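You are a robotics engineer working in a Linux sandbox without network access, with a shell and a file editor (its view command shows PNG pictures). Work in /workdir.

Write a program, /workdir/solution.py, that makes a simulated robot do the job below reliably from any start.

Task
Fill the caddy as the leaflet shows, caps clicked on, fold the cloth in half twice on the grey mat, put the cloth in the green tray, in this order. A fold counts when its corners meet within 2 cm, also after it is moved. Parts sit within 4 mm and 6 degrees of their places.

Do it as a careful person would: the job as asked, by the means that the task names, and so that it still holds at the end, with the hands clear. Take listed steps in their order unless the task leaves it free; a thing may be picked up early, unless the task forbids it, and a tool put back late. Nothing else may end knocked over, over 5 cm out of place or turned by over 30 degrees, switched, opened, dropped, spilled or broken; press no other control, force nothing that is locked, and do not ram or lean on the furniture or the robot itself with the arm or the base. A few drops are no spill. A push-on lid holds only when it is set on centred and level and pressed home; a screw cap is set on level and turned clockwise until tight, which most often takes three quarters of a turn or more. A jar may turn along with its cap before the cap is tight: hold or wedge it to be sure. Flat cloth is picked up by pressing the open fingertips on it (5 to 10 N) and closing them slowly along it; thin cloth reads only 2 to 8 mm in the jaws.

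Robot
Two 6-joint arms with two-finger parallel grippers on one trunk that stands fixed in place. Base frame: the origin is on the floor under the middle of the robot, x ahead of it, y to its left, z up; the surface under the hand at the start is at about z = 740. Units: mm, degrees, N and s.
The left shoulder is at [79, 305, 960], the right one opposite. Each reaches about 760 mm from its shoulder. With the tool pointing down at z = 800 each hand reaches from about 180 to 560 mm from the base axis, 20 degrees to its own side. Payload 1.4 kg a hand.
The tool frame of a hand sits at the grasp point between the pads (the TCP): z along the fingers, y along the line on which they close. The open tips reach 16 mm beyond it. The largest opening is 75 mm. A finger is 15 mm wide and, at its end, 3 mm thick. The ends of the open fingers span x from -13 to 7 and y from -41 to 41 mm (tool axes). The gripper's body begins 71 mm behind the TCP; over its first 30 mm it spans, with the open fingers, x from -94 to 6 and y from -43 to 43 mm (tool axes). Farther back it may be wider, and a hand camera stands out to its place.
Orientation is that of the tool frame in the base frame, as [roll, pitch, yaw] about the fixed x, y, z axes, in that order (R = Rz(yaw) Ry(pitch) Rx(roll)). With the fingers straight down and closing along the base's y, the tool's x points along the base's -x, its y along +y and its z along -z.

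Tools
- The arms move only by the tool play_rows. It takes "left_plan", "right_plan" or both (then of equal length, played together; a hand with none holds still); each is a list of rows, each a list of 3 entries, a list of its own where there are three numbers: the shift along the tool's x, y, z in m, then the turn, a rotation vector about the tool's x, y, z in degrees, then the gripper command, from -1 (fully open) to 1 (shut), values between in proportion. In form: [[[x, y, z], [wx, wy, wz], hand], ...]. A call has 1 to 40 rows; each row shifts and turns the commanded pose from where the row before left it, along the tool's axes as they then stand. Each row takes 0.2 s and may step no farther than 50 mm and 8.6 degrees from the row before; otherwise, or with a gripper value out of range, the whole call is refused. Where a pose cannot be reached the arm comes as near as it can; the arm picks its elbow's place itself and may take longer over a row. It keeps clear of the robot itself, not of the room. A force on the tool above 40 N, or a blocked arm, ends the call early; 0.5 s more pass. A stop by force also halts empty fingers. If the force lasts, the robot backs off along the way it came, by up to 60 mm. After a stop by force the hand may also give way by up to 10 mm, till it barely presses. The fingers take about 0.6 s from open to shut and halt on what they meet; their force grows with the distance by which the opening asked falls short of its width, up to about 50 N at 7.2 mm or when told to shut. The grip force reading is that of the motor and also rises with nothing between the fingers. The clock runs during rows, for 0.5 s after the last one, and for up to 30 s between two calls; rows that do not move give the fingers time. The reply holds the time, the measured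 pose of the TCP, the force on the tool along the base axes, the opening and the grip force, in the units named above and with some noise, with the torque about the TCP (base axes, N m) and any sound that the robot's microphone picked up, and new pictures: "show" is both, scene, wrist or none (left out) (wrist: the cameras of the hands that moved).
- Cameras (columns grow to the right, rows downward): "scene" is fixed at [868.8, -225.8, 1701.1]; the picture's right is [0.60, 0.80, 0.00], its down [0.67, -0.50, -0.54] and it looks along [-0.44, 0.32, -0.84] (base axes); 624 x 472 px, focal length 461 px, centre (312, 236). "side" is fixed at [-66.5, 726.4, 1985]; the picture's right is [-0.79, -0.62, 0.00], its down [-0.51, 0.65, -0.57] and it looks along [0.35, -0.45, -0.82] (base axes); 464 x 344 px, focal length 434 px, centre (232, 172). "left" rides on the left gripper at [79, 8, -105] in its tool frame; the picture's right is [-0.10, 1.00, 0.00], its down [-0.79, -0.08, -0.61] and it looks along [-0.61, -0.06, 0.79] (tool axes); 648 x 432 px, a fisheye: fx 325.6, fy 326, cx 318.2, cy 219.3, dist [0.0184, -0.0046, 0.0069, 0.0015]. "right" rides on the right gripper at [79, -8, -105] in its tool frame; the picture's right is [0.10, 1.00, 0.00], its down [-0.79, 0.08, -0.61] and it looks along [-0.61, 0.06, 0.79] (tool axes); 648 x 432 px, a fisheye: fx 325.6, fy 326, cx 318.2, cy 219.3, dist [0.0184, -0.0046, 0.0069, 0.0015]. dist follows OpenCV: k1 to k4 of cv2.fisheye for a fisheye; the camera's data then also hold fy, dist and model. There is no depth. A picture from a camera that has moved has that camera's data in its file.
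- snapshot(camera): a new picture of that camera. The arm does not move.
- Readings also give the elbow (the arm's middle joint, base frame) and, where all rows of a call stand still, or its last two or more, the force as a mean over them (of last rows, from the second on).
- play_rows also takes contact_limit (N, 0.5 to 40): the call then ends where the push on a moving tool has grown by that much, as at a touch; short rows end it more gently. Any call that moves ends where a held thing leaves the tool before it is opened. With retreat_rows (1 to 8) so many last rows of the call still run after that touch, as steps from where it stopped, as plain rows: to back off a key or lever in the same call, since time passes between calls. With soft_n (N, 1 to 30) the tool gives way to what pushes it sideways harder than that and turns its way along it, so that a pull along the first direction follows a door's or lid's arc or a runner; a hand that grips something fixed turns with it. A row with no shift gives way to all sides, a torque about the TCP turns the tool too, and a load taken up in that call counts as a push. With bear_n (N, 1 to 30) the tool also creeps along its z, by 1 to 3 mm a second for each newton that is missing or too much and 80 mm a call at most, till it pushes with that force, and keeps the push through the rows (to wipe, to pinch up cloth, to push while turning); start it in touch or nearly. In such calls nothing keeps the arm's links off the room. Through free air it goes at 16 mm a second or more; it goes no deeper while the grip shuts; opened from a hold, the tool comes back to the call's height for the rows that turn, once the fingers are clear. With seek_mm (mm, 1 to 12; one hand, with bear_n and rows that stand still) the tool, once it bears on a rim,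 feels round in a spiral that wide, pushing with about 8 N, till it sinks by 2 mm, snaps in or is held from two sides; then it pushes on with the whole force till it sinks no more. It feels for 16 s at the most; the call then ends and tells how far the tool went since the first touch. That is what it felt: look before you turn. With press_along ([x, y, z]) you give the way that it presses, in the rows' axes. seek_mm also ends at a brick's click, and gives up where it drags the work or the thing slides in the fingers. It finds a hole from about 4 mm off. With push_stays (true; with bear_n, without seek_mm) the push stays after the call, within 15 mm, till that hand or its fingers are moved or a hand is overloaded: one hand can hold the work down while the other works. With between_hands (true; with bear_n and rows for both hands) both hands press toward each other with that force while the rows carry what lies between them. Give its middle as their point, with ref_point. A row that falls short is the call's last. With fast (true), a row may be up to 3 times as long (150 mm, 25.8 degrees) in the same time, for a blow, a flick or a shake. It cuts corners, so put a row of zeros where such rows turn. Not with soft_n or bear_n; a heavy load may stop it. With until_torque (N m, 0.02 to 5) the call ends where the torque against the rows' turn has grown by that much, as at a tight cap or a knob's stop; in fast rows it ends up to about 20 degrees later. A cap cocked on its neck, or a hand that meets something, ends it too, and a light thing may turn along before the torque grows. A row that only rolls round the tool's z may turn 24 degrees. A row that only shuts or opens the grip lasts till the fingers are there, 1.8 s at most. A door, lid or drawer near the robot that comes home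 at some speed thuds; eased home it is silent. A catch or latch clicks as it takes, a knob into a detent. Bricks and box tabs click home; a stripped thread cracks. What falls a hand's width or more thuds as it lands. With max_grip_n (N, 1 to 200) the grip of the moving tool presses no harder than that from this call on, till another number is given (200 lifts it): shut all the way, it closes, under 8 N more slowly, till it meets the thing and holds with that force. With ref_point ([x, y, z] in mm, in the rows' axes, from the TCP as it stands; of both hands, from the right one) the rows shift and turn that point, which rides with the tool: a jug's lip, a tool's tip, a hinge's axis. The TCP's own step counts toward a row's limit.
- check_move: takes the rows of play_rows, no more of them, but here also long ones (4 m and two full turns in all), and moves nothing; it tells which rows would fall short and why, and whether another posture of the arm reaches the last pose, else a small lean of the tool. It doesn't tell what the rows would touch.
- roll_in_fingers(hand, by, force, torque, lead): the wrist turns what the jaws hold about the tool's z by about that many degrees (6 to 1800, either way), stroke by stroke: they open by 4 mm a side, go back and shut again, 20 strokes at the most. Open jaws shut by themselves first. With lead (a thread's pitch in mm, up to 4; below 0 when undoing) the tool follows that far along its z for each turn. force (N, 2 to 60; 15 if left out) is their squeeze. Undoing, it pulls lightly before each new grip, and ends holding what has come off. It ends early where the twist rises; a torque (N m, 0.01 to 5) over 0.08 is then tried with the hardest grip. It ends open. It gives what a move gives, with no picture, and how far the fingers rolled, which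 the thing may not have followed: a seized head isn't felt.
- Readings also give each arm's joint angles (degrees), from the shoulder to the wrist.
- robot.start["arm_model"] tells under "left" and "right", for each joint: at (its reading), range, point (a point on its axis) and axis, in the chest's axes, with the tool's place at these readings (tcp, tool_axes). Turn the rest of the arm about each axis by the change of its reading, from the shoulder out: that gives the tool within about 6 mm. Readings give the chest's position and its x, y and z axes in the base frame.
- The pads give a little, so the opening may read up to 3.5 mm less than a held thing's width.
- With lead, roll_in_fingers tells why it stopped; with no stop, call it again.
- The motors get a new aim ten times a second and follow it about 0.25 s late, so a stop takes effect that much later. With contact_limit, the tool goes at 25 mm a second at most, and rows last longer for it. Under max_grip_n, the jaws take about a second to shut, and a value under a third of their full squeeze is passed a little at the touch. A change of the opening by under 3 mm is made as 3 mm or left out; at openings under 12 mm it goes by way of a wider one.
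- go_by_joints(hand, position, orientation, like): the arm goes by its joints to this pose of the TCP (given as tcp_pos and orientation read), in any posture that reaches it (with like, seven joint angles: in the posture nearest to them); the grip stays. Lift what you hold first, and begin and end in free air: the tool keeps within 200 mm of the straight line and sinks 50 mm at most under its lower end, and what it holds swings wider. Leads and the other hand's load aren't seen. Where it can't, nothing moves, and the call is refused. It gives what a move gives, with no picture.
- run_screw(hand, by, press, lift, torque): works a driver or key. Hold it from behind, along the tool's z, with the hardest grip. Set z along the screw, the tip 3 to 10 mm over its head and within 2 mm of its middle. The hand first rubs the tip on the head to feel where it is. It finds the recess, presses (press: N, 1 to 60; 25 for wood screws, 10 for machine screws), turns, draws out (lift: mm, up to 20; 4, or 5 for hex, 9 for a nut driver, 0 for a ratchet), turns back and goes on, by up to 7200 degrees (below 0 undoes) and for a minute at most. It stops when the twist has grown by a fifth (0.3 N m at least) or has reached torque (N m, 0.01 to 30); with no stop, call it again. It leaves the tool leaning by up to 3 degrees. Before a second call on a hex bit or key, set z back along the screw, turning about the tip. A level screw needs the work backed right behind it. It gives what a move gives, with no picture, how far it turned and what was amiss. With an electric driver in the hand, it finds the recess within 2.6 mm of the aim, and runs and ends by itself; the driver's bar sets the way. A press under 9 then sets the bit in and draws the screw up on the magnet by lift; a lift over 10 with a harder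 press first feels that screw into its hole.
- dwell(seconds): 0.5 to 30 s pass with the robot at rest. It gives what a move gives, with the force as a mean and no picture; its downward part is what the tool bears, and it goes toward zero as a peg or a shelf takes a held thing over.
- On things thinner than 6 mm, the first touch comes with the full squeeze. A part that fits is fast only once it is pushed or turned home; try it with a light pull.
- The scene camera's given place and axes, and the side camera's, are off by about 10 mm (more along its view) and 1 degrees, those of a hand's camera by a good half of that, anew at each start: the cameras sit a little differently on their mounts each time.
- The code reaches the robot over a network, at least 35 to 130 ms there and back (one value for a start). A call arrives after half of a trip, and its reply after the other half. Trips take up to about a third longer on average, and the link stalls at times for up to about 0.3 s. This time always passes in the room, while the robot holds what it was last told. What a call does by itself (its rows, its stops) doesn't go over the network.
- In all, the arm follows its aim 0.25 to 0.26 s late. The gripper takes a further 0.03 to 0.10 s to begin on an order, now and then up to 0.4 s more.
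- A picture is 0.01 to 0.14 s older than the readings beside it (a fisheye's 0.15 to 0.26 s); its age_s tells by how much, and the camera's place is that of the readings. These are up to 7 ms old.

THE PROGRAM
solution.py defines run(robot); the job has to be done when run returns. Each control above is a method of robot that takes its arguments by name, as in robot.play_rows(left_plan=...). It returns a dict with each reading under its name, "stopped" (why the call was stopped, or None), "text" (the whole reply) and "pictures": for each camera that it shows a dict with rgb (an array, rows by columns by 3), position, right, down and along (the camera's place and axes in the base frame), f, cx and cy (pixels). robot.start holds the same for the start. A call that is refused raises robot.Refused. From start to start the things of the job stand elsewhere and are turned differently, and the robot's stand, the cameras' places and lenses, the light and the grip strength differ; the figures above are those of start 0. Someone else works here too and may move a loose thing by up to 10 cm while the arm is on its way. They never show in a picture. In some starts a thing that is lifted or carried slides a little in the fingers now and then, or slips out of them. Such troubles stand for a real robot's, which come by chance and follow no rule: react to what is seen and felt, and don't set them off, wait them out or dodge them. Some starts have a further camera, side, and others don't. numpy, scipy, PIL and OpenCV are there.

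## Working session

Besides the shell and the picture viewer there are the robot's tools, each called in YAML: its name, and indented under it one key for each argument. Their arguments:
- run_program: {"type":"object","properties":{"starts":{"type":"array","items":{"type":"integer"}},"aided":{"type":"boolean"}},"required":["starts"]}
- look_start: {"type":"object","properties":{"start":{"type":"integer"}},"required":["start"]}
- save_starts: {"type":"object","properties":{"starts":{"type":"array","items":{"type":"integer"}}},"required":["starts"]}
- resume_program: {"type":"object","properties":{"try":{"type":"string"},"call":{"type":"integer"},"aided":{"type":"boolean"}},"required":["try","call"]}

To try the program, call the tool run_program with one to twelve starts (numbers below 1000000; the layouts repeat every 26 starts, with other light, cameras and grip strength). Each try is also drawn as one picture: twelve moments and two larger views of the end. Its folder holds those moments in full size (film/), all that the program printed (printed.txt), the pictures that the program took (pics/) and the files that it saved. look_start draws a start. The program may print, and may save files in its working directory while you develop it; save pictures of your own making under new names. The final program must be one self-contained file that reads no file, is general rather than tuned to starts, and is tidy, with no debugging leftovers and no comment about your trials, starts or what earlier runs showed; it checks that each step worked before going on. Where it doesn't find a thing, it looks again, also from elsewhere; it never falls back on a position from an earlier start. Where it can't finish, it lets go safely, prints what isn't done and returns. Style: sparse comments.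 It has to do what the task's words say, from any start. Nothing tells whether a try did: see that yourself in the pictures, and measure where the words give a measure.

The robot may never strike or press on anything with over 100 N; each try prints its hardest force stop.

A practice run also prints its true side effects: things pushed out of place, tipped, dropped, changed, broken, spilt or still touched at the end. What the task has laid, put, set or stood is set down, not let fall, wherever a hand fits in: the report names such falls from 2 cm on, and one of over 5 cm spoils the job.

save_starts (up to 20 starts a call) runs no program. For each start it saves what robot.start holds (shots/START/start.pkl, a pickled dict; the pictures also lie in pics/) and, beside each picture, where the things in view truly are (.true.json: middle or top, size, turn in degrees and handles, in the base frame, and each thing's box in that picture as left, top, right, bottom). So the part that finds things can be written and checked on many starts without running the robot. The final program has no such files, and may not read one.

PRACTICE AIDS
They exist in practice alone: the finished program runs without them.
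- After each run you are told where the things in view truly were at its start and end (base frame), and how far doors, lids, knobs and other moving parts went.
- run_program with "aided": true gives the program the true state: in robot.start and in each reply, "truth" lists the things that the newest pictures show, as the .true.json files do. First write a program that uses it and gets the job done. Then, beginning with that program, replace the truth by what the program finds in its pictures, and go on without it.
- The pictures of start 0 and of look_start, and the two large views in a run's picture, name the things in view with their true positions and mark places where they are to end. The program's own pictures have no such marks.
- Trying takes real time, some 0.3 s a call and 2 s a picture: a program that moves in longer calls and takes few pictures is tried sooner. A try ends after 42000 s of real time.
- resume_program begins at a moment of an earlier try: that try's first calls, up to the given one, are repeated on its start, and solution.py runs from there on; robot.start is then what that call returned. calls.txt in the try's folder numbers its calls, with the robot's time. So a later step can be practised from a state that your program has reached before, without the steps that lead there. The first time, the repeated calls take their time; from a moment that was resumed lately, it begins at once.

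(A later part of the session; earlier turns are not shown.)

```bash
cd /workdir && cat src/g_motion.py src/h_survey.py && sed -n 1,130p src/c_arm.py
```

```text
PARK = {'left': np.array([10., -28., 98., 85., 0., 0.]), 'right': np.array([-25., -28., 98., 85., 0., 0.])}
EFFORT = np.array([1.5, 1.5, 1., .7, .7, .4])
ROBOT = [box(-100, 170, -430, 430, 785, 860), rod(860, 1800, 50)] + [rod(-100, 40, 62).at(Pose(p)) for p in SHOULDER.values()]


def jaw(width):
    return float(np.clip(1 - 2 * width / OPEN, -1, 1))


def resample(values, times):
    return np.stack([np.interp(times, np.arange(len(values)), column) for column in np.transpose(values)], -1)


class Motion:
    """Moves the arms among the obstacles."""

    def __init__(self, robot):
        self.robot = robot
        self.left, self.right = self.arms = [Arm(side, robot.start) for side in ('left', 'right')]
        self.fixtures, self.things = [], []
        self.chance = np.random.default_rng(1)
        self.snaps = 0

    def other(self, arm):
        return self.right if arm is self.left else self.left

    def scenery(self, skip=()):
        return [solid for thing in self.things if thing not in skip and all(thing is not arm.held for arm in self.arms)
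                for solid in thing.solids()]

    def obstacles(self, arm, skip=()):
        return self.fixtures + [solid.at(arm.base) for solid in ROBOT] + self.scenery(skip)

    def play(self, orders, grips=None, **options):
        """Sends each arm its motor orders, cut into rows that the robot accepts."""
        if not all(np.isfinite(o).all() for o in orders.values()):
            raise Stuck('a pose is out of reach')
        sizes = [np.maximum(norm(shift) / 42, norm(swing) / 7.5) for shift, swing in (arm.steps(o) for arm, o in orders.items())]
        times = np.concatenate([k + np.arange(1, n + 1) / n for k, n in enumerate(np.max(sizes, 0).astype(int) + 1)])
        rows = {arm: resample(np.c_[np.r_[[arm.order], o], np.r_[arm.grip, [arm.grip] * len(o) if grips is None else grips]], times)
                for arm, o in orders.items()}
        for part in np.array_split(np.arange(len(times)), (len(times) + 39) // 40):
            plans = {arm.side + '_plan': arm.rows(r[part, :6], r[part, 6]) for arm, r in rows.items()}
            try:
                reply = self.robot.play_rows(**plans, **options)
            except self.robot.Refused as refusal:
                raise Stuck(str(refusal))
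            self.snaps += any(line.startswith('heard') and ('snap' in line or 'click' in line) for line in reply['text'].splitlines())
            for arm, r in rows.items():
                arm.order, arm.grip = r[part[-1], :6], r[part[-1], 6]
                arm.read(reply)
            if reply['stopped'] or 'fell short' in reply['text'] or 'out of reach' in reply['text']:
                for arm in rows:
                    arm.order = arm.q.copy()
                raise (Slipped if 'held thing' in reply['text'] else Halted)(reply['stopped'] or 'a pose was out of reach')
        return reply

    def follow(self, paths, free=True):
        """Takes the arms along paths of joint angles; in free air, what they miss corrects the next orders."""
        self.play({arm: arm.orders(path) for arm, path in paths.items()})
        for arm, path in paths.items():
            if free:
                arm.order = arm.order + .4 * np.clip(arm.q - path[-1], -1.5, 1.5)

    def glide(self, arm, goal, step=20., free=True):
        path = arm.line(goal, step)
        if slack(path).min() < -1:
            raise Stuck('a straight move is out of reach')
        self.follow({arm: path}, free)

    def nudge(self, arm, shift, point=(0., 0., 0.), rows=1, free=True):
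        """Shifts a point of the tool a little, by the three strong joints, which move more finely than the wrist."""
        change = np.linalg.solve(arm.levers(point)[:, :3], shift)
        moved = np.r_[np.abs(change) > .025, [False] * 3]
        path = arm.q + np.outer(np.arange(1, rows + 1) / rows, np.r_[change, 0, 0, 0] * moved)
        self.play({arm: np.where(moved, arm.orders(path), arm.order)})
        if free:
            arm.order = arm.order + .5 * moved * np.clip(arm.q - path[-1], -1, 1)

    def settle(self, arm, target, point=(0., 0., 0.), within=.7, tries=4):
        for _ in range(tries):
            miss = target - (arm.tool() * Pose(point)).p
            if norm(miss * [1, 1, .5]) < within:
                break
            self.nudge(arm, miss, point, int(norm(miss) / 10) + 1)

    def grip(self, arms, width, rows=3, **options):
        return self.play({arm: [arm.order] * rows for arm in arms}, [jaw(width)] * rows, **options)

    def bearing_on(self, arm, force, point):
        """Motor orders with which a point of the tool pushes with a force on what it touches."""
        give = np.degrees(force @ arm.levers(point)) / STIFFNESS
        arm.lead = np.sign(give)
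        return arm.q + give + STICTION * np.tanh(give / .3)

    def look(self, arm):
        reply = self.play({arm: [arm.order]}, show='wrist')
        return View(arm, reply['pictures'][arm.side]['rgb'])

    def route(self, arm, goal, margin=25.):
        """Joint angles to pass on a free way to the goal."""
        solids, load = self.obstacles(arm) + self.other(arm).solids(), arm.load()
        ends = np.array([arm.q, goal])
        tools = arm.tool(ends)
        near = gap(solids, arm.balls(ends, arm.opening, load), margin)
        if near[1] < -8:
            raise Stuck('something is in the way of the arm')

        def clear(q):
            way = norm(arm.tool(q).p[:, None] - tools.p)
            need = np.minimum((near + .2 * way).min(1), margin) - 2
            return (gap(solids, arm.balls(q, arm.opening, load), margin) >= need) & (slack(q) >= min(0, slack(ends).min()))

        nodes = [ends - [0, lift, 0, 0, 0, 0] for lift in (5, 10, 17, 25, 35)]
        nodes += [arm.joints(tools.shifted(way * d)) for d in (30, 70, 130) for way in (UP, -tools.R[..., 2], UP - tools.R[..., 2])]
        nodes += [np.c_[ends[:, 0], [PARK[arm.side][1:]] * 2]]
        nodes += [ends - [0, 12, 0, 0, 0, 0] + self.chance.normal(0, 12, (2, 6)) / EFFORT for _ in range(20)]
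        nodes = np.concatenate(nodes)
        nodes = nodes[slack(nodes) > 0]
        nodes = np.r_[ends, nodes[clear(nodes)]]
        cost, passed = norm((nodes[:, None] - nodes) * EFFORT) + 4, set()
        while True:
            length, before = sparse.csgraph.dijkstra(cost, False, 1, True)
            if np.isinf(length[0]):
                raise Stuck('there is no free way for the arm')
            way = [0]
            while way[-1] != 1:
                way.append(before[way[-1]])
            for a, b in zip(way, way[1:]):
                if (a, b) not in passed and not clear(np.linspace(nodes[a], nodes[b], int(cost[a, b] / 1.5) + 2)).all():
                    cost[a, b] = cost[b, a] = 0
                    break
                passed.add((a, b))
            else:
                return nodes[way[1:]]

    def travel(self, arm, goal):
        if np.abs(goal - arm.q).max() > 1:
            self.follow({arm: arm.sweep(self.route(arm, goal))})

    def park(self, arm):
        self.travel(arm, PARK[arm.side])
def spot_cloth(picture):
    """Rough place of the cloth in a picture of a fixed camera."""
    red, green, blue = np.moveaxis(picture['rgb'].astype(float), -1, 0)
    count, _, stats, centres = cv2.connectedComponentsWithStats(np.uint8((blue > 1.5 * red) & (blue > 1.1 * green) & (blue > 50)))
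    if count < 2 or stats[1:, 4].max() < (picture['f'] / 15) ** 2:
        return None
    u, v = (centres[1 + stats[1:, 4].argmax()] - [picture['cx'], picture['cy']]) / picture['f']
    ray = np.array(picture['along']) + u * np.array(picture['right']) + v * np.array(picture['down'])
    return picture['position'] + ray * (MAT - picture['position'][2]) / ray[2]


class Survey(Motion):
    """Calibrates the arms and keeps track of what is on the table."""

    def outlooks(self, arm, centre, count, scatter=140.):
        """Joint angles, unlike one another, at which the hand's camera looks down on a part of the table."""
        draw = lambda low, high: self.chance.uniform(low, high, 8000)
        tools = Pose(np.c_[draw(260, 620), centre[1] + draw(-260, 260), draw(925, 1060)], aim(draw(-70, 70), draw(-20, 45), draw(-25, 25)))
        q, eye, ray = arm.joints(tools), (tools * arm.mount).p, tools.R @ unit([-.45, 0, .9])
        miss = norm((eye + ray * ((TABLE - eye[:, 2:]) / ray[:, 2:]) - centre)[:, :2])
        good = np.nonzero((slack(q) > 6) & (ray[:, 2] < -.4) & (q[:, 1] > -25))[0]
        good = good[np.argsort(miss[good])][:600]
        good = good[gap(self.obstacles(arm) + self.other(arm).solids(), arm.balls(q[good], OPEN, arm.load())) > 25]
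        q = q[good[:max(np.sum(miss[good] < scatter), 3 * count)]]
        picked = [0]
        while len(picked) < min(count, len(q)):
            picked.append(int(norm((q[:, None] - q[picked]) * [1.5, 1, 1, 1, 1.5, .7]).min(1).argmax()))
        return list(q[picked]) if len(q) else []

    def tour(self, arm, centre, count, scatter=140.):
        self.park(self.other(arm))
        stops, views = self.outlooks(arm, centre, count, scatter), []
        while stops:
            self.travel(arm, stops.pop(int(np.argmin([norm(q - arm.q) for q in stops]))))
            views.append(self.look(arm))
        return views

    def calibrate(self):
        self.fixtures = [box(170, 2000, -2000, 2000, 0, 875)]
        self.park(self.right)
        self.park(self.left)
        cameras = [name for name in ('scene', 'side') if name in self.robot.start['pictures']]
        spots = (spot_cloth(self.robot.snapshot(camera=name)['pictures'][name]) for name in cameras * 2)
        middle = next((spot for spot in spots if spot is not None), None)
        if middle is None:
            raise Stuck('the cloth was not found')
        self.fixtures += [box(765, 2000, -2000, 2000, 0, 2000), box(-2000, 2000, middle[1] + 640, 2000, 0, 2000)]
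        self.mat, self.views, self.landmarks = None, {}, []
        for arm, side in ((self.left, 230), (self.right, -120)):
            for attempt in range(3):
                self.views[arm] = self.tour(arm, middle + [40, side, 0], 18 + 4 * attempt, 160)
                calibration = Calibration(arm, self.views[arm])
                try:
                    self.mat = calibration.solve(self.mat)
                    break
                except Stuck:
                    calibration.undo()
            else:
                raise Stuck(f'the {arm.side} camera could not be calibrated')
            self.landmarks += list(calibration.landmarks())

    def on_mat(self, x, y, z=0.):
        return self.mat.carry(np.array([[x, y, z]], float))[0]

    def locate(self, thing, views):
        """Searches the views for a thing; tells whether it was found."""
        x, y, _ = self.mat.p
        grid = Map(x - 300, x + 400, y - 560, y + 60, 4) if thing.shape is TRAY else Map(x - 290, x + 310, y - 150, y + 590, 2)
        contents = [other for other in self.things if thing in (other.base, other.base and other.base.base)]
        best, others = (None, .55), self.scenery([thing] + contents)
        for guess in guesses(thing, views, grid, [marker.colour for marker in self.markers if marker.base]):
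            middle = (guess * Pose(thing.shape.middle)).p
            near = sorted((view for view in views if view.sees(middle[None])[0]), key=lambda view: norm(view.pose.p - middle))
            riders = [solid.at(guess * thing.pose.inv()) for other in contents for solid in other.solids()]
            found = fit(thing.shape, guess, near[:6], [10, 10, 3, 1, 1, 10], others=others + riders, about=middle)
            if found[1] > best[1] and gap(others, carry_balls(found[0], thing.shape.balls)) > -6:
                best = found
        if best[0]:
            self.shift(thing, best[0])
            thing.base = None
        return best[0] is not None

    def shift(self, thing, pose):
        """Moves a thing, with all that sits in it."""
        for other in self.things:
            if other.base is thing:
                self.shift(other, pose * thing.pose.inv() * other.pose)
        thing.pose = pose

    def furnish(self):
        self.mat = self.mat * flat(0, 0, 0, -90 * round(bearing(self.mat.R[:, 0]) / 90))
        self.caddy, self.tray = Thing('caddy', CADDY), Thing('tray', TRAY, 'green')
        self.bottle, self.eraser = Thing('bottle', BOTTLE, 'orange'), Thing('eraser', ERASER, 'yellow')
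        self.markers = [Thing(ink + ' marker', MARKER, ink) for ink in INKS]
        self.caps = [Thing(ink + ' cap', CAP, ink) for ink in INKS]
        self.things = [self.caddy, self.tray, self.bottle, self.eraser] + self.markers + self.caps
        points = np.array(self.landmarks)
        points = points[(points[:, 2] > TABLE + 20) & (self.mat.inv().carry(points)[:, 0] > MAT_HALF)]
        self.fixtures = [box(-2000, 2000, -2000, 2000, 0, TABLE), box(-2000, 2000, 760, 2000, -800, 1300).at(self.mat)] + boards(points, self.chance)
        for thing in self.things:
            self.locate(thing, self.views[self.right if thing is self.tray else self.left])
        for marker in self.markers:
            if marker.pose:
                level = flat(*marker.pose.p[:2], TABLE, bearing(marker.pose.R[:, 2]))
                self.fixtures += [box(start, end, -24, 24, 0, 10).at(level) for start, end in RACK_BARS]
FLEX = np.array([0., .035, .065, .13, .35, 0.])
BACKLASH = .11
STICTION = np.array([.24, .25, .2, .15, .15, .15])
STIFFNESS = np.radians([80e3, 80e3, 80e3, 10e3, 10e3, 10e3])
LINK_MASS = [0., 1.47, .98, .47, .4, .8]
OPEN = 75.


class Stuck(Exception):
    """A step that did not work."""


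class Lost(Stuck):
    """A thing that is nowhere to be seen."""


class Halted(Stuck):
    """A move that ended early."""


class Slipped(Halted):
    """A thing that has left the fingers."""


def joint_axes(frames):
    return [frame[..., k] for frame, k in zip(frames, (2, 1, 1, 1, 2, 0))]


def droop(side, q):
    """Degrees by which the links hang off their motors under their own weight."""
    origins, frames, _, _ = chain(side, q)
    centres = [origins[0], (origins[1] + origins[2]) / 2, (origins[2] + origins[3]) / 2 + 20 * frames[2][..., 2],
               (origins[3] + origins[4]) / 2, origins[4] + 20 * frames[4][..., 0], origins[4] + frames[5] @ [80., 0., -10.]]
    torque = np.stack([sum(np.sum(np.cross(centres[k] - origins[j], -.00981 * LINK_MASS[k] * UP) * axis, -1)
                           for k in range(j, 6)) for j, axis in enumerate(joint_axes(frames))], -1)
    return FLEX * torque + BACKLASH * np.tanh(torque / .05)


class Arm:
    """One arm. Its joint angles are those of the motors; its poses are true ones, as far as it is calibrated."""

    def __init__(self, side, reply):
        self.side = side
        self.offsets = np.zeros(6)
        self.mount = Pose(*MOUNT[side])
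        self.base = Pose()
        self.lens = Lens(reply['pictures'][side])
        self.lead = np.zeros(6)
        self.grip = -1.
        self.held = self.hold = self.grasp = None
        self.read(reply)
        self.order = self.q.copy()

    def read(self, reply):
        self.q = inverse(self.side, *pose_of(reply, self.side))
        if not np.all(np.abs(self.q - joints_of(reply, self.side)) < 3):
            self.q = joints_of(reply, self.side)
        self.q[0] -= BACKLASH * self.lead[0]
        self.opening = reply[self.side + '_grip_width']
        self.force = np.array(reply.get(self.side + '_mean force', reply[self.side + '_ft_force']), float)

    def tool(self, q=None):
        q = self.q if q is None else q
        return self.base * Pose(*forward(self.side, q + self.offsets + droop(self.side, q)))

    def joints(self, tool):
        local = (self.base.inv() * tool)[...]
        q = inverse(self.side, local.p, local.R) - self.offsets
        return q - droop(self.side, q - droop(self.side, q))

    def balls(self, q, opening, load=None):
        """Balls that cover the arm from the elbow on, and what it holds."""
        origins, frames, _, _ = chain(self.side, q + self.offsets)
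        fore = [origins[2] + frames[2] @ [x, 0., z] for x, z in ((0, 0), (60, 55), (120, 60), (180, 60), (245, 60))]
        centres = self.base.carry(np.stack(fore + [origins[4], origins[4] + 35 * frames[4][..., 2]], -2))
        radii = np.broadcast_to(np.array([48., 38, 36, 36, 44, 44, 40])[:, None], centres.shape[:-1] + (1,))
        hand = hand_balls(self.side, opening)
        hand = hand if load is None else np.r_[hand, load]
        return np.concatenate([carry_balls(self.tool(q), hand), np.concatenate([centres, radii], -1)], -2)

    def load(self):
        return carry_balls(self.hold, self.held.shape.balls) if self.held else None

    def solids(self):
        """The arm as an obstacle for the other one."""
        balls, half = self.balls(self.q, self.opening)[-8:], self.opening / 2
        balls = np.r_[balls, [[*(balls[1, :3] + SHOULDER[self.side]) / 2, 70]]]
        hand = [box(-97, 9, -47, 47, -103, -69), box(0, 97, -26, 26, -123, -87)]
        hand += [box(x, 7, -half - thick, half + thick, z - 18, z) for x, thick, z in ((-24, 5, 16), (-43, 12, -2), (-62, 19, -20), (-88, 27, -38), (-88, 27, -52))]
        return [Solid(Pose(centre), [0, 0, 0], pad=r) for *centre, r in balls] + [solid.at(self.tool()) for solid in hand]

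    def levers(self, point, q=None):
        """Millimetres that a point of the tool moves for a degree of each joint."""
        q = self.q if q is None else q
        return ((self.tool(q + .01 * np.eye(6)) * Pose(point)).p - (self.tool(q) * Pose(point)).p).T / .01

    def line(self, goal, step=25., start=None):
        start = start or self.tool()
        n = int(max(norm(goal.p - start.p) / step, norm(turn_of(start.R.T @ goal.R)) / 5)) + 1
        return self.joints(start.toward(goal, np.arange(1, n + 1) / n))

    def sweep(self, vias, step=30.):
        """A path through joint space, in steps that rows can take."""
        path, start = [], self.q
        for via in vias:
            poses = self.tool(np.linspace(start, via, 25))
            shift = norm(np.diff(poses.p, axis=0)).max()
            swing = norm(turn_of(np.swapaxes(poses.R[:-1], 1, 2) @ poses.R[1:])).max()
            ticks = np.linspace(0, 1, int(24 * max(shift / step, swing / 6)) + 2)
            path += list(start + np.outer(np.r_[ticks[1] / 2, ticks[1:-1], 1 - ticks[1] / 3, 1], via - start))
            start = via

    def orders(self, path):
        """Motor orders for a path: each joint is led by as much as friction keeps it back."""
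        orders, last = [], self.q
        for q in path:
            moved = np.abs(q - last) > .02
            self.lead = np.where(moved, np.sign(q - last), self.lead)
            last = np.where(moved, q, last)
            orders.append(last + STICTION * self.lead)
        return np.array(orders)

    def steps(self, orders):
        poses = Pose(*forward(self.side, np.r_[[self.order], orders]))
        steps = poses[:-1].inv() * poses[1:]
        return steps.p, turn_of(steps.R)

    def rows(self, orders, grips):
        return [[(p / 1000).tolist(), w.tolist(), float(g)] for p, w, g in zip(*self.steps(orders), grips)]
```

View /workdir/tmp/a.png

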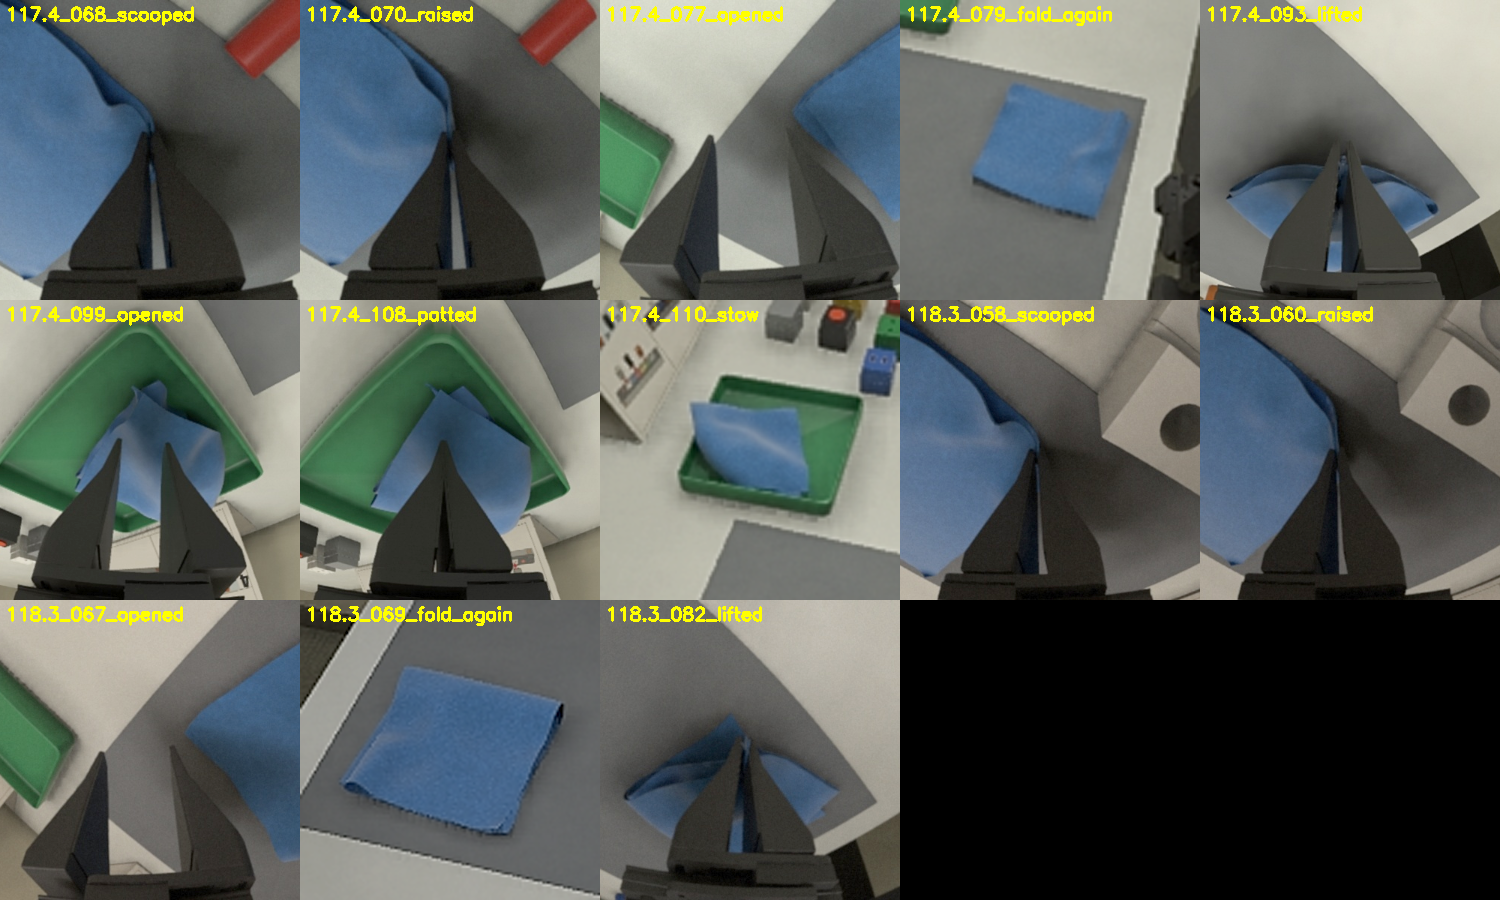

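```bash
cd /workdir
grep -n "def aim" -A8 src/*.py; cat t34.py; cat cs.sh; cat dev/rec.py | head -60; grep -n "def shot" -A6 dev/*.py | head -20; grep -n "def relax" -A14 src/j_hands.py; grep -n "def gaze" -A28 src/j_hands.py; grep -n "def find" -A25 src/j_hands.py
```

```text
src/a_kin.py:58:def aim(azimuth, pitch=0., lean=0.):
src/a_kin.py-59-    """Tool axes: fingers down, swung forward by pitch and sideways by lean, facing azimuth."""
src/a_kin.py-60-    return rot(2, azimuth) @ rot(0, lean) @ rot(1, -pitch) @ np.diag([-1., 1., -1.])
src/a_kin.py-61-
src/a_kin.py-62-
src/a_kin.py-63-def chain(side, q):
src/a_kin.py-64-    """Origins and axes of the six links, and the tool's pose."""
src/a_kin.py-65-    q = np.asarray(q, float)
src/a_kin.py-66-    R1 = rot(2, q[..., 0])
# offline reach test of the cloth stages over layouts (perfect perception, no contact)
import sys, re, numpy as np, off, camlib
src = open('solution.py').read(); G = {'__name__': 'x'}; exec(src, G); globals().update({k: v for k, v in G.items() if k[0] != '_'})
import os; os.makedirs('tmp/mock', exist_ok=True); os.chdir('tmp/mock')
if len(sys.argv) > 1: G['_K'].update(eval(sys.argv[1]))
class Fake(Folder):
    worst = 0; tight = 99
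    def play(s, orders, grips=None, **o):
        for a, O in orders.items():
            if not np.isfinite(O).all(): raise Stuck('nan')
            s.worst = max(s.worst, np.degrees(np.arccos(-a.tool(np.array(O)).R[:, 2, 2])).max() if a.tool(O[-1]).p[2] < 800 else 0)
            a.order = np.array(O[-1]); a.q = a.order - STICTION * a.lead
            if grips is not None: a.grip = grips[-1]; a.opening = max(2, (1 - a.grip) * 37.5)
        s.tight = min(s.tight, gap(s.left.solids(), s.right.balls(s.right.q, s.right.opening)))
    def look(s, a): return None
    def tell(s, *a): pass
    def shot(s, *a): pass
    def fingers(s, *a): pass
    def find(s, t): pass
    def spread(s, *a): pass
    def posture(s, arm, spot, way, *a, **k): s.last = (arm.side, spot.round(), round(bearing(way)), a[0]); return Folder.posture(s, arm, spot, way, *a, **k)
    def quad(s, *a): return s.Q
G['cloth_corner'] = lambda *a: None; G['log'] = lambda *a: print('   ', *a, end='') if 'drape' in a[0] else None
for S in eval(sys.argv[2]) if len(sys.argv) > 2 else range(26):
    b = Fake.__new__(Fake); b.__dict__.update(undump('/workdir/tmp/cal/3.pkl')); T = camlib.truth(S)
    for a in b.arms: a.q = PARK[a.side].copy(); a.order = a.q.copy()
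    b.mat = flat(*T['grey mat']['top'][:2], MAT); b.tray = Thing('tray', TRAY, 'green'); b.tray.pose = flat(*T['tray']['top'][:2], TABLE, T['tray']['yaw'])
    b.caddy = Thing('caddy', CADDY); b.caddy.pose = flat(*T['marker caddy']['centre'][:2], TABLE, T['marker caddy']['yaw']); b.things = [b.tray, b.caddy]
    b.fixtures = [box(-2000, 2000, -2000, 2000, 0, TABLE + 22)]; C = np.array(T['cloth']['own_corners'], float); C[:, 2] = MAT; b.Q = np.roll(C, -np.argmax(C[:, 1] - C[:, 0]), 0)
    print(S, end=' ')
    for name in ('fold_once', 'fold_again', 'stow'):
        b.worst, b.tight = 0, 99
        try: getattr(b, name)(); print(name[-4:], 'tilt %.0f gap %.0f' % (b.worst, b.tight), end=' | '); b.park(b.left); b.park(b.right)
        except Stuck as e:
            import traceback; print(name, 'STUCK', e, [f.name for f in traceback.extract_tb(e.__traceback__)][-3:], b.last, end=''); break
    print()
#!/bin/bash
# cs.sh RUN [pattern] : compact cloth log
for d in runs/$1_start*; do echo "== $d"; grep -av "^check\|^restored\|^  File\|^    [a-z~^]\|^Trace\|^   *[~^]" $d/out.txt | grep -a "${2:-.}" | cut -c1-150 | sed 's/np.float64//g; s/ c3 [^|]*|//; s/  */ /g' | awk '{ if ($1=="far"||$1=="near"||$1=="end"||$1=="flat") {i=index($0,"err"); print $1,(i?substr($0,i+4):"UNSEEN")} else print }' | tr '\n' '~' | sed 's/~far/ far/g; s/~ pinch/ pinch/g; s/~ sides/ sides/g; s/~ pleats/ pleats/; s/~near/ near/g; s/~flat/ flat/' | tr '~' '\n'; done
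import pickle, time, os, traceback, glob, io
np.set_printoptions(precision=1, suppress=True, linewidth=200)
class Rec:
    def __init__(self, robot, n0=0):
        self._r = robot; self.n = n0; self.start = robot.start; self.Refused = robot.Refused
        self._f = open('log.pkl', 'wb'); self._t = open('text.txt', 'w'); self.truth = {}; self.last = robot.start
        self._save('start', {}, robot.start)
    def _save(self, name, kw, r):
        r2 = dict(r)
        r2['pictures'] = {k: {**{a: b for a, b in v.items() if a != 'rgb'}, 'png': cv2.imencode('.png', v['rgb'])[1]} for k, v in r.get('pictures', {}).items()} if name == 'start' else list(r.get('pictures', {}))
        pickle.dump((self.n, name, kw, r2), self._f); self._f.flush()
        for t in r.get('truth') or []:
            o = self.truth.get(t['name']); self.truth[t['name']] = t; c = lambda t: np.array(t.get('centre') or t.get('top') or [0, 0, 0], float)
            if o and norm(c(t) - c(o)) > 7 and abs(c(t)[2] - c(o)[2]) < 2 and t['name'] != 'cloth' and c(t)[2] < 812: log('   JUMP', self.n, t['name'], c(o), c(t))
        extra = [l for l in r.get('text', '').split('\n') if l and not l.startswith(('left_', 'right_', 'chest', 'clock', 'left joints', 'right joints'))]
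        print(self.n, name, {k: (len(v) if k.endswith('plan') else v) for k, v in kw.items()}, r.get('clock'), r.get('stopped'), extra, file=self._t, flush=True)
    def __getattr__(self, name):
        f = getattr(self._r, name)
        def g(**kw):
            self.n += 1
            r = f(**kw); self._save(name, kw, r)
            if 'clock' in r and name != 'check_move': self.last = r
            return r
        return g
_out = []
def log(*a):
    if not _out: _out.append(open('out.txt', 'w'))
    print(*a, file=_out[0], flush=True)
Solid.pad = 0.
def _png(b): return cv2.imdecode(b, 1)
def _blank(c): return c.__new__(c)
class _P(pickle.Pickler):
    def __init__(s, f):
        super().__init__(f); s.names = {id(v): k for k, v in globals().items() if isinstance(v, (type, Shape)) and k[0] != '_' or k in ('_png', '_blank')}
    def persistent_id(s, o):
        if isinstance(o, Rec): return 'robot'
        if isinstance(o, View) : o.__dict__.pop('colour', None); o.__dict__.pop('dullness', None); o.__dict__.pop('clear', None)
        return s.names.get(id(o))
def dump(o, path):
    with open(path, 'wb') as f: _P(f).dump(o)
def undump(path, robot=None):
    class U(pickle.Unpickler):
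        def persistent_load(s, k): return robot if k == 'robot' else globals()[k]
    return U(open(path, 'rb')).load()
def checkpoint(bench, tag=''):
    r = bench.robot
    dump(bench.__dict__, 'ck_%d_%s_%s.pkl' % (r.n, tag, r.last.get('clock'))); log('checkpoint', r.n, tag)
def restore(cls, robot):
    st = robot.start; best = None
    for f in sorted(glob.glob('/workdir/runs/' + open('/workdir/tmp/from').read().strip() + '*/ck_*.pkl')):
        if abs(float(f[:-4].split('_')[-1]) - st['clock']) > 15: continue
        d = undump(f, robot)
        miss = sum(np.abs(a.q - joints_of(st, a.side)).max() for a in d['arms']) + abs(float(f[:-4].split('_')[-1]) - st['clock']) - 9 * (os.path.exists('/workdir/tmp/from') and '/' + open('/workdir/tmp/from').read().strip() in f)
        if best is None or miss <= best[0]: best = miss, f, d
    b = cls.__new__(cls); b.__dict__.update(best[2]); robot.n = int(os.path.basename(best[1]).split('_')[1]); log('restored', best[1], best[0])
    return b
dev/cl.py:9:    def shot(self, tag, cams=('scene',)):
dev/cl.py-10-        for c in cams:
dev/cl.py-11-            r = self.robot.snapshot(camera=c); cv2.imwrite('s_%03d_%s.png' % (self.robot.n, tag), r['pictures'][c]['rgb'][..., ::-1])
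dev/cl.py-12-        self.tell(tag)
dev/cl.py-13-    def tell(self, tag):
dev/cl.py-14-        C = self.corners(); t = self.robot.truth['cloth']
dev/cl.py-15-        log(tag, ' '.join('%.0f,%.0f,%.0f' % (*c[:2], c[2] - MAT) for c in C), 'top %.0f' % (t.get('top_z') - MAT), t.get('lies_open'), 'd', ' '.join('%.0f' % norm(C[i] - C[j]) for i, j in ((0, 3), (1, 2), (0, 1), (3, 2))))
89:    def relax(self, arm):
90-        self.play({arm: np.linspace(arm.order, arm.q, 4)[1:]})
91-        arm.lead[:] = 0
92-
93-    def take(self, thing, stance):
94-        arm, planned = stance.arm, thing.pose
95-        self.park(self.other(arm))
96-        arm.grip = jaw(stance.opening)
97-        self.travel(arm, arm.joints(stance.tool.shifted(stance.way)))
98-        view = self.look(arm)
99-        self.crop(view, thing.middle(), 'pre')  # dev
100-        if not self.refit(thing, view) or norm((thing.pose * planned.inv() * stance.tool).p - stance.tool.p) > 8:
101-            raise Stuck(f'the {thing.name} has moved')
102-        tool, way = thing.pose * planned.inv() * stance.tool, unit(stance.way)
103-        tool = Pose(tool.p, rot(2, bearing((tool.R @ stance.tool.R.T)[:, 0])) @ stance.tool.R)
12:    def gaze(self, spot, distance=220., skip=(), along_=None, arms=None, near=None, unlike=()):
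13-        """A picture of a spot: from above, or at a slant along a given direction; and not like earlier views."""
14-        draw = lambda low, high: self.chance.uniform(low, high, 4000)
15-        for farthest, arm in product((1.7, 2.4), arms or self.arms):
16-            R = aim(draw(-130, 130), draw(-40, 65), draw(-40, 40))
17-            rays, far = R @ SIGHT, draw(farthest / 2, farthest)
18-            eyes = spot - (distance * far)[:, None] * rays
19-            q = arm.joints(Pose(eyes - R @ arm.mount.p, R))
20-            angle = 5 * (1 + rays[:, 2]) if along_ is None else 8 * np.abs(np.abs(rays @ along_) - .75)
21-            cost = (norm((q - arm.q) * EFFORT) / 70 if near is None else norm((q - near) * EFFORT) / 15) + 2 * far + angle
22-            cost += sum(8 * np.maximum(1 - norm(rays - unit(spot - view.pose.p)) / .7, 0) for view in unlike)
23-            good = np.nonzero((slack(q) > 5) & (rays[:, 2] < -.45) & (q[:, 1] > -30))[0]
24-            good = good[np.argsort(cost[good])][:250]
25-            if len(good):
26-                self.park(self.other(arm))
27-                good = good[gap(self.obstacles(arm) + self.other(arm).solids(), arm.balls(q[good], OPEN, arm.load())) > 22]
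28-                sights = spot - rays[good, None] * np.arange(25., 300, 5)[:, None]
29-                cost[good] += 4 * (gap(self.scenery(skip), np.dstack([sights, np.zeros(sights.shape[:2])])) < 15)
30-            if len(good):
31-                self.travel(arm, q[good[cost[good].argmin()]])
32-                if not arm.held:
33-                    arm.grip = -1.
34-                return self.look(arm)
35-        raise Stuck('no camera can be brought to look there')
36-
37-    def blockers(self, thing, view):
38-        held = view.arm.held
39-        return self.scenery([thing]) + ([solid.at(view.tool * view.arm.hold) for solid in held.shape.solids] if held else [])
40-
56:    def find(self, thing):
57-        """Looks at a thing where it was last seen; failing that, ever wider around."""
58-        views, last = [], thing.pose and thing.middle()
59-        for _ in range(3 * bool(thing.pose)):
60-            views.append(self.inspect(thing, views))
61-            if self.refit(thing, views[-1], least=.6):
62-                return views[-1]
63-            self.locate(thing, views)
64-        sweeps = [(self.left, self.on_mat(0, 330), 8, 200), (self.left, self.on_mat(0, 100), 8, 200), (self.right, self.on_mat(0, -250), 8, 200)]
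65-        for sweep in [(view.arm, last, 5, 90) for view in views[:1]] + sweeps[::-1 if thing is self.tray else 1]:
66-            if self.locate(thing, self.tour(*sweep)) and self.refit(thing, view := self.inspect(thing)):
67-                return view
68-        raise Lost(f'the {thing.name} was not found')
69-
70-    def facing(self, cap, view):
71-        """Above zero where the cap's pose starts at its open end, which looks dark."""
72-        eye = cap.pose.inv().carry(view.pose.p[None])[0]
73-        end = CAP_LENGTH * (eye[2] > CAP_LENGTH / 2)
74-        level = lambda points: sample(view.colour, view.pixels(cap.pose.carry(np.array(points, float)))).max(1) + .005
75-        centre = np.percentile(level(np.concatenate([circle(0, 0, end, radius, 8) for radius in (1.5, 3.5, 5.5)])), 15)
76-        ring, side = np.median(level(circle(0, 0, end, 8.8))), np.median(level([[*(10 * unit(eye[:2])), z] for z in range(8, 33, 6)]))
77-        log('   cap end %.2f ring %.2f side %.2f' % (centre, ring, side)); self.crop(view, cap.middle(), 'end')  # dev
78-        plain = np.clip(abs(unit(eye - end * UP)[2]) * 4 - 1, 0, 1)
79-        return plain * np.clip(np.log(centre / np.sqrt(ring * side) / .53), -.7, .7) * (1 if end else -1)
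80-
81-    def face_cap(self, cap, view):
```

```bash
cd /workdir && python3 - <<'E'
from ed import *
sub('src/m_cloth.py',"K('pitch4', 0)","K('pitch4', -8)")
sub('src/m_cloth.py',"K('corner', 90)","K('corner', 100)")
sub('src/l_pinch.py',"K('f4', 2.5)","K('f4', 3.5)")
sub('t34.py',"    def quad(s","    def corners(s): return np.full((4, 3), 999.)\n    def quad(s")
E
./var.sh none "[dict(hx=27,hy=-2),dict(hx=28,hy=10)]" dbg cdbg cgo; time python3 t34.py 2>&1 | sed 's/  */ /g' | cut -c1-200
```

```text
0 once tilt 27 gap 30 | gain tilt 27 gap 30 | drape 1 way 133 tilts [55. 46. 32. 19. 7. 0.]stow tilt 53 gap 30 | 
1 once tilt 46 gap 30 | gain tilt 36 gap 30 | stow STUCK the tray is out of reach ['<module>', 'stow', 'draping'] ('right', array([ 577., -394., 742.]), 45, 1)
2 once tilt 27 gap 30 | gain tilt 30 gap 30 | drape 1 way 122 tilts [58. 45. 35. 19. 12. 3.]stow tilt 55 gap 30 | 
3 once tilt 27 gap 30 | gain tilt 30 gap 30 | drape 1 way -135 tilts [72. 66. 51. 41. 29. 19.]stow tilt 71 gap 30 | 
4 once tilt 27 gap 30 | gain tilt 27 gap 30 | drape 1 way -133 tilts [69. 63. 52. 37. 26. 16.]stow tilt 68 gap 30 | 
5 once tilt 27 gap 30 | gain tilt 36 gap 30 | drape 1 way -130 tilts [61. 51. 38. 25. 17. 11.]stow tilt 59 gap 30 | 
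6 once tilt 27 gap 30 | gain tilt 27 gap 30 | drape 1 way 130 tilts [40. 31. 13. 0. 0. 0.]stow tilt 37 gap 30 | 
7 once tilt 28 gap 30 | gain tilt 42 gap 30 | drape 1 way -128 tilts [41. 32. 19. 4. 0. 0.]stow tilt 38 gap 30 | 
8 once tilt 27 gap 30 | gain tilt 27 gap 30 | drape 1 way -134 tilts [55. 46. 31. 19. 4. 0.]stow tilt 52 gap 30 | 
9 once tilt 27 gap 30 | gain tilt 30 gap 30 | drape 1 way 126 tilts [68. 63. 49. 35. 26. 15.]stow tilt 66 gap 30 | 
10 once tilt 27 gap 30 | gain tilt 30 gap 30 | drape 1 way -121 tilts [67. 62. 47. 36. 27. 20.]stow tilt 65 gap 30 | 
11 once tilt 27 gap 30 | gain tilt 30 gap 30 | drape 1 way 128 tilts [68. 63. 52. 36. 26. 15.]stow tilt 67 gap 30 | 
12 once tilt 27 gap 30 | gain tilt 27 gap 30 | drape 1 way 118 tilts [69. 65. 53. 39. 33. 28.]stow tilt 68 gap 30 | 
13 once tilt 27 gap 30 | gain tilt 27 gap 30 | drape 1 way 134 tilts [55. 44. 32. 17. 7. 0.]stow tilt 52 gap 30 | 
14 once tilt 27 gap 30 | gain tilt 42 gap 30 | drape 1 way 133 tilts [71. 66. 57. 46. 35. 30.]stow tilt 71 gap 30 | 
15 once tilt 27 gap 30 | gain tilt 42 gap 30 | drape 1 way -134 tilts [64. 61. 44. 30. 23. 13.]stow tilt 63 gap 30 | 
16 once tilt 27 gap 30 | gain tilt 36 gap 30 | drape 1 way -122 tilts [64. 51. 41. 29. 20. 16.]stow tilt 61 gap 30 | 
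17 once tilt 27 gap 30 | gain tilt 42 gap 30 | drape 1 way -131 tilts [44. 35. 23. 8. 0. 0.]stow tilt 42 gap 30 | 
18 once tilt 27 gap 30 | gain tilt 57 gap 30 | stow STUCK the tray is out of reach ['<module>', 'stow', 'draping'] ('right', array([ 681., -402., 751.]), -51, 1)
19 once tilt 27 gap 30 | gain tilt 30 gap 30 | drape 1 way -127 tilts [64. 61. 44. 30. 22. 13.]stow tilt 63 gap 30 | 
20 once tilt 27 gap 30 | gain tilt 33 gap 30 | drape 1 way 123 tilts [58. 47. 34. 20. 9. 0.]stow tilt 55 gap 30 | 
21 once tilt 27 gap 30 | gain tilt 42 gap 30 | drape 1 way 139 tilts [77. 70. 60. 44. 32. 27.]stow tilt 76 gap 30 | 
22 once tilt 27 gap 30 | gain tilt 42 gap 30 | drape 1 way -136 tilts [61. 55. 36. 26. 17. 9.]stow tilt 59 gap 30 | 
23 once tilt 27 gap 30 | gain tilt 39 gap 30 | drape 1 way -143 tilts [61. 52. 37. 22. 11. 3.]stow tilt 59 gap 30 | 
24 once tilt 27 gap 30 | gain tilt 36 gap 30 | drape 1 way 120 tilts [68. 63. 49. 35. 22. 13.]stow tilt 66 gap 30 | 
25 once tilt 27 gap 30 | gain tilt 42 gap 30 | drape 1 way -131 tilts [57. 50. 35. 24. 13. 7.]stow tilt 55 gap 30 | 
real	4m1.585s
user	3m35.260s
sys	0m17.167s
```

run_program:
  starts: [0,20,3,23]
  aided: true

```text
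start 0: the program ran to its end; ended at 208 s after 89 calls; force stops 0; side effects: wb cloth is still touched; picture: runs/119_start0/film.png
truly, at the start (base frame, mm): marker caddy middle [598.0, 318.0, 764.0], turned 62.0 degrees; black marker middle [373.0, 447.0, 755.0], turned -90.0 degrees; blue marker middle [373.0, 535.0, 755.0], turned -90.0 degrees; red marker middle [373.0, 405.0, 755.0], turned -90.0 degrees; green marker middle [373.0, 491.0, 755.0], turned -90.0 degrees; board eraser middle [590.0, 507.0, 755.0], turned 161.0 degrees; board spray bottle middle [312.0, 299.0, 798.0], turned 27.0 degrees; black marker cap middle [473.0, 379.0, 750.0], turned 96.0 degrees; blue marker cap middle [448.0, 322.0, 750.0], turned 25.0 degrees; red marker cap middle [458.0, 271.0, 750.0], turned -10.0 degrees; green marker cap middle [359.0, 366.0, 750.0], turned -173.0 degrees; cloth middle [445.0, 37.0, 744.0], its own corners [[273.0, 169.0, 741.0], [312.0, -134.0, 743.0], [617.0, -90.0, 743.0], [580.0, 196.0, 743.0]], 99% lying open; grey mat top [484.0, 45.0, 742.0], turned -90.0 degrees; tray top [589.0, -276.0, 744.0], turned -92.0 degrees
truly, at the end (base frame, mm): marker caddy middle [598.0, 318.0, 764.0], turned 62.0 degrees; black marker middle [373.0, 447.0, 755.0], turned -90.0 degrees; blue marker middle [373.0, 535.0, 755.0], turned -90.0 degrees; red marker middle [373.0, 405.0, 755.0], turned -90.0 degrees; green marker middle [373.0, 491.0, 755.0], turned -90.0 degrees; board eraser middle [590.0, 507.0, 755.0], turned 161.0 degrees; board spray bottle middle [312.0, 299.0, 798.0], turned 27.0 degrees; black marker cap middle [473.0, 379.0, 750.0], turned 96.0 degrees; blue marker cap middle [448.0, 322.0, 750.0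], turned 25.0 degrees; red marker cap middle [458.0, 271.0, 750.0], turned -10.0 degrees; green marker cap middle [359.0, 366.0, 750.0], turned -173.0 degrees; cloth middle [418.0, -55.0, 755.0], its own corners [[502.0, -119.0, 770.0], [481.0, -112.0, 750.0], [473.0, -114.0, 743.0], [479.0, -126.0, 779.0]], 24% lying open; grey mat top [484.0, 45.0, 742.0], turned -90.0 degrees; tray top [589.0, -276.0, 744.0], turned -92.0 degrees; green tray middle [589.0, -276.0, 755.0], turned -92.0 degrees; blue charging module middle [559.0, -440.0, 762.0], turned -87.0 degrees
calls 89 real 373

start 20: the program ran to its end; ended at 142 s after 78 calls; force stops 0; side effects: wb cloth is still touched; picture: runs/119_start20/film.png
truly, at the start (base frame, mm): marker caddy middle [478.0, 255.0, 763.0], turned -85.0 degrees; black marker middle [323.0, 347.0, 755.0], turned -90.0 degrees; blue marker middle [323.0, 435.0, 755.0], turned -90.0 degrees; red marker middle [323.0, 305.0, 755.0], turned -90.0 degrees; green marker middle [323.0, 391.0, 755.0], turned -90.0 degrees; board eraser middle [468.0, 405.0, 755.0], turned 8.0 degrees; board spray bottle middle [364.0, 215.0, 798.0], turned -176.0 degrees; black marker cap middle [289.0, 151.0, 750.0], turned 169.0 degrees; blue marker cap middle [383.0, 150.0, 750.0], turned 16.0 degrees; red marker cap middle [564.0, 329.0, 750.0], turned -90.0 degrees; green marker cap middle [579.0, 263.0, 750.0], turned -129.0 degrees; cloth middle [396.0, -65.0, 744.0], its own corners [[214.0, 51.0, 741.0], [278.0, -247.0, 743.0], [578.0, -176.0, 743.0], [517.0, 106.0, 743.0]], 99% lying open; grey mat top [434.0, -55.0, 742.0], turned -90.0 degrees; tray top [592.0, -380.0, 744.0], turned -102.0 degrees
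truly, at the end (base frame, mm): marker caddy middle [478.0, 255.0, 763.0], turned -85.0 degrees; black marker middle [323.0, 347.0, 755.0], turned -90.0 degrees; blue marker middle [323.0, 435.0, 755.0], turned -90.0 degrees; red marker middle [323.0, 305.0, 755.0], turned -90.0 degrees; green marker middle [323.0, 391.0, 755.0], turned -90.0 degrees; board eraser middle [468.0, 405.0, 755.0], turned 8.0 degrees; board spray bottle middle [364.0, 215.0, 798.0], turned -176.0 degrees; black marker cap middle [289.0, 151.0, 750.0], turned 169.0 degrees; blue marker cap middle [383.0, 150.0, 750.0], turned 16.0 degrees; red marker cap middle [564.0, 329.0, 750.0], turned -90.0 degrees; green marker cap middle [579.0, 263.0, 750.0], turned -129.0 degrees; cloth middle [387.0, -71.0, 743.0], its own corners [[202.0, 33.0, 741.0], [285.0, -238.0, 757.0], [570.0, -182.0, 743.0], [498.0, 113.0, 743.0]], 100% lying open; grey mat top [434.0, -55.0, 742.0], turned -90.0 degrees; tray top [592.0, -380.0, 744.0], turned -102.0 degrees; green tray middle [592.0, -380.0, 755.0], turned -102.0 degrees; blue charging module middle [509.0, -540.0, 762.0], turned -87.0 degrees
calls 78 real 290

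start 3: the program ran to its end; ended at 211 s after 84 calls; force stops 0; side effects: wb cloth is still touched; picture: runs/119_start3/film.png
truly, at the start (base frame, mm): marker caddy middle [557.0, 248.0, 763.0], turned -171.0 degrees; black marker middle [373.0, 397.0, 755.0], turned -90.0 degrees; blue marker middle [373.0, 485.0, 755.0], turned -90.0 degrees; red marker middle [373.0, 355.0, 755.0], turned -90.0 degrees; green marker middle [373.0, 441.0, 755.0], turned -90.0 degrees; board eraser middle [669.0, 444.0, 755.0], turned 115.0 degrees; board spray bottle middle [512.0, 400.0, 798.0], turned -144.0 degrees; black marker cap middle [531.0, 483.0, 750.0], turned 92.0 degrees; blue marker cap middle [363.0, 272.0, 750.0], turned -70.0 degrees; red marker cap middle [464.0, 522.0, 750.0], turned -166.0 degrees; green marker cap middle [273.0, 469.0, 750.0], turned 80.0 degrees; cloth middle [473.0, -29.0, 744.0], its own corners [[293.0, 92.0, 743.0], [351.0, -208.0, 743.0], [652.0, -145.0, 743.0], [598.0, 139.0, 743.0]], 99% lying open; grey mat top [484.0, -5.0, 742.0], turned -90.0 degrees; tray top [680.0, -327.0, 744.0], turned -90.0 degrees
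truly, at the end (base frame, mm): marker caddy middle [557.0, 248.0, 763.0], turned -171.0 degrees; black marker middle [373.0, 397.0, 755.0], turned -90.0 degrees; blue marker middle [373.0, 485.0, 755.0], turned -90.0 degrees; red marker middle [373.0, 355.0, 755.0], turned -90.0 degrees; green marker middle [373.0, 441.0, 755.0], turned -90.0 degrees; board eraser middle [669.0, 444.0, 755.0], turned 115.0 degrees; board spray bottle middle [512.0, 400.0, 798.0], turned -144.0 degrees; black marker cap middle [531.0, 483.0, 750.0], turned 92.0 degrees; blue marker cap middle [363.0, 272.0, 750.0], turned -70.0 degrees; red marker cap middle [464.0, 522.0, 750.0], turned -166.0 degrees; green marker cap middle [273.0, 469.0, 750.0], turned 80.0 degrees; cloth middle [416.0, -102.0, 753.0], its own corners [[493.0, -181.0, 767.0], [482.0, -150.0, 750.0], [480.0, -152.0, 743.0], [480.0, -166.0, 778.0]], 26% lying open; grey mat top [484.0, -5.0, 742.0], turned -90.0 degrees; tray top [680.0, -327.0, 744.0], turned -90.0 degrees; green tray middle [680.0, -327.0, 755.0], turned -90.0 degrees; blue charging module middle [559.0, -490.0, 762.0], turned -87.0 degrees
calls 84 real 382

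start 23: the program ran to its end; ended at 82 s after 28 calls; force stops 0; side effects: wb cloth is still touched; picture: runs/119_start23/film.png
truly, at the start (base frame, mm): marker caddy middle [540.0, 184.0, 763.0], turned -91.0 degrees; black marker middle [373.0, 297.0, 755.0], turned -90.0 degrees; blue marker middle [373.0, 385.0, 755.0], turned -90.0 degrees; red marker middle [373.0, 255.0, 755.0], turned -90.0 degrees; green marker middle [373.0, 341.0, 755.0], turned -90.0 degrees; board eraser middle [633.0, 368.0, 755.0], turned -149.0 degrees; board spray bottle middle [518.0, 320.0, 798.0], turned -155.0 degrees; black marker cap middle [306.0, 106.0, 750.0], turned 169.0 degrees; blue marker cap middle [408.0, 153.0, 750.0], turned 133.0 degrees; red marker cap middle [688.0, 108.0, 750.0], turned 177.0 degrees; green marker cap middle [425.0, 99.0, 750.0], turned -174.0 degrees; cloth middle [439.0, -120.0, 744.0], its own corners [[269.0, 13.0, 741.0], [304.0, -290.0, 743.0], [609.0, -248.0, 743.0], [576.0, 38.0, 743.0]], 99% lying open; grey mat top [484.0, -105.0, 742.0], turned -90.0 degrees; tray top [595.0, -416.0, 744.0], turned -98.0 degrees
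truly, at the end (base frame, mm): marker caddy middle [540.0, 184.0, 763.0], turned -91.0 degrees; black marker middle [373.0, 297.0, 755.0], turned -90.0 degrees; blue marker middle [373.0, 385.0, 755.0], turned -90.0 degrees; red marker middle [373.0, 255.0, 755.0], turned -90.0 degrees; green marker middle [373.0, 341.0, 755.0], turned -90.0 degrees; board eraser middle [633.0, 368.0, 755.0], turned -149.0 degrees; board spray bottle middle [518.0, 320.0, 798.0], turned -155.0 degrees; black marker cap middle [306.0, 106.0, 750.0], turned 169.0 degrees; blue marker cap middle [408.0, 153.0, 750.0], turned 133.0 degrees; red marker cap middle [688.0, 108.0, 750.0], turned 177.0 degrees; green marker cap middle [425.0, 99.0, 750.0], turned -174.0 degrees; cloth middle [438.0, -120.0, 744.0], its own corners [[275.0, 8.0, 741.0], [311.0, -281.0, 743.0], [609.0, -248.0, 743.0], [572.0, 42.0, 743.0]], 98% lying open; grey mat top [484.0, -105.0, 742.0], turned -90.0 degrees; tray top [595.0, -416.0, 744.0], turned -98.0 degrees; green tray middle [595.0, -416.0, 755.0], turned -98.0 degrees; blue charging module middle [559.0, -590.0, 762.0], turned -87.0 degrees
calls 28 real 135
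```

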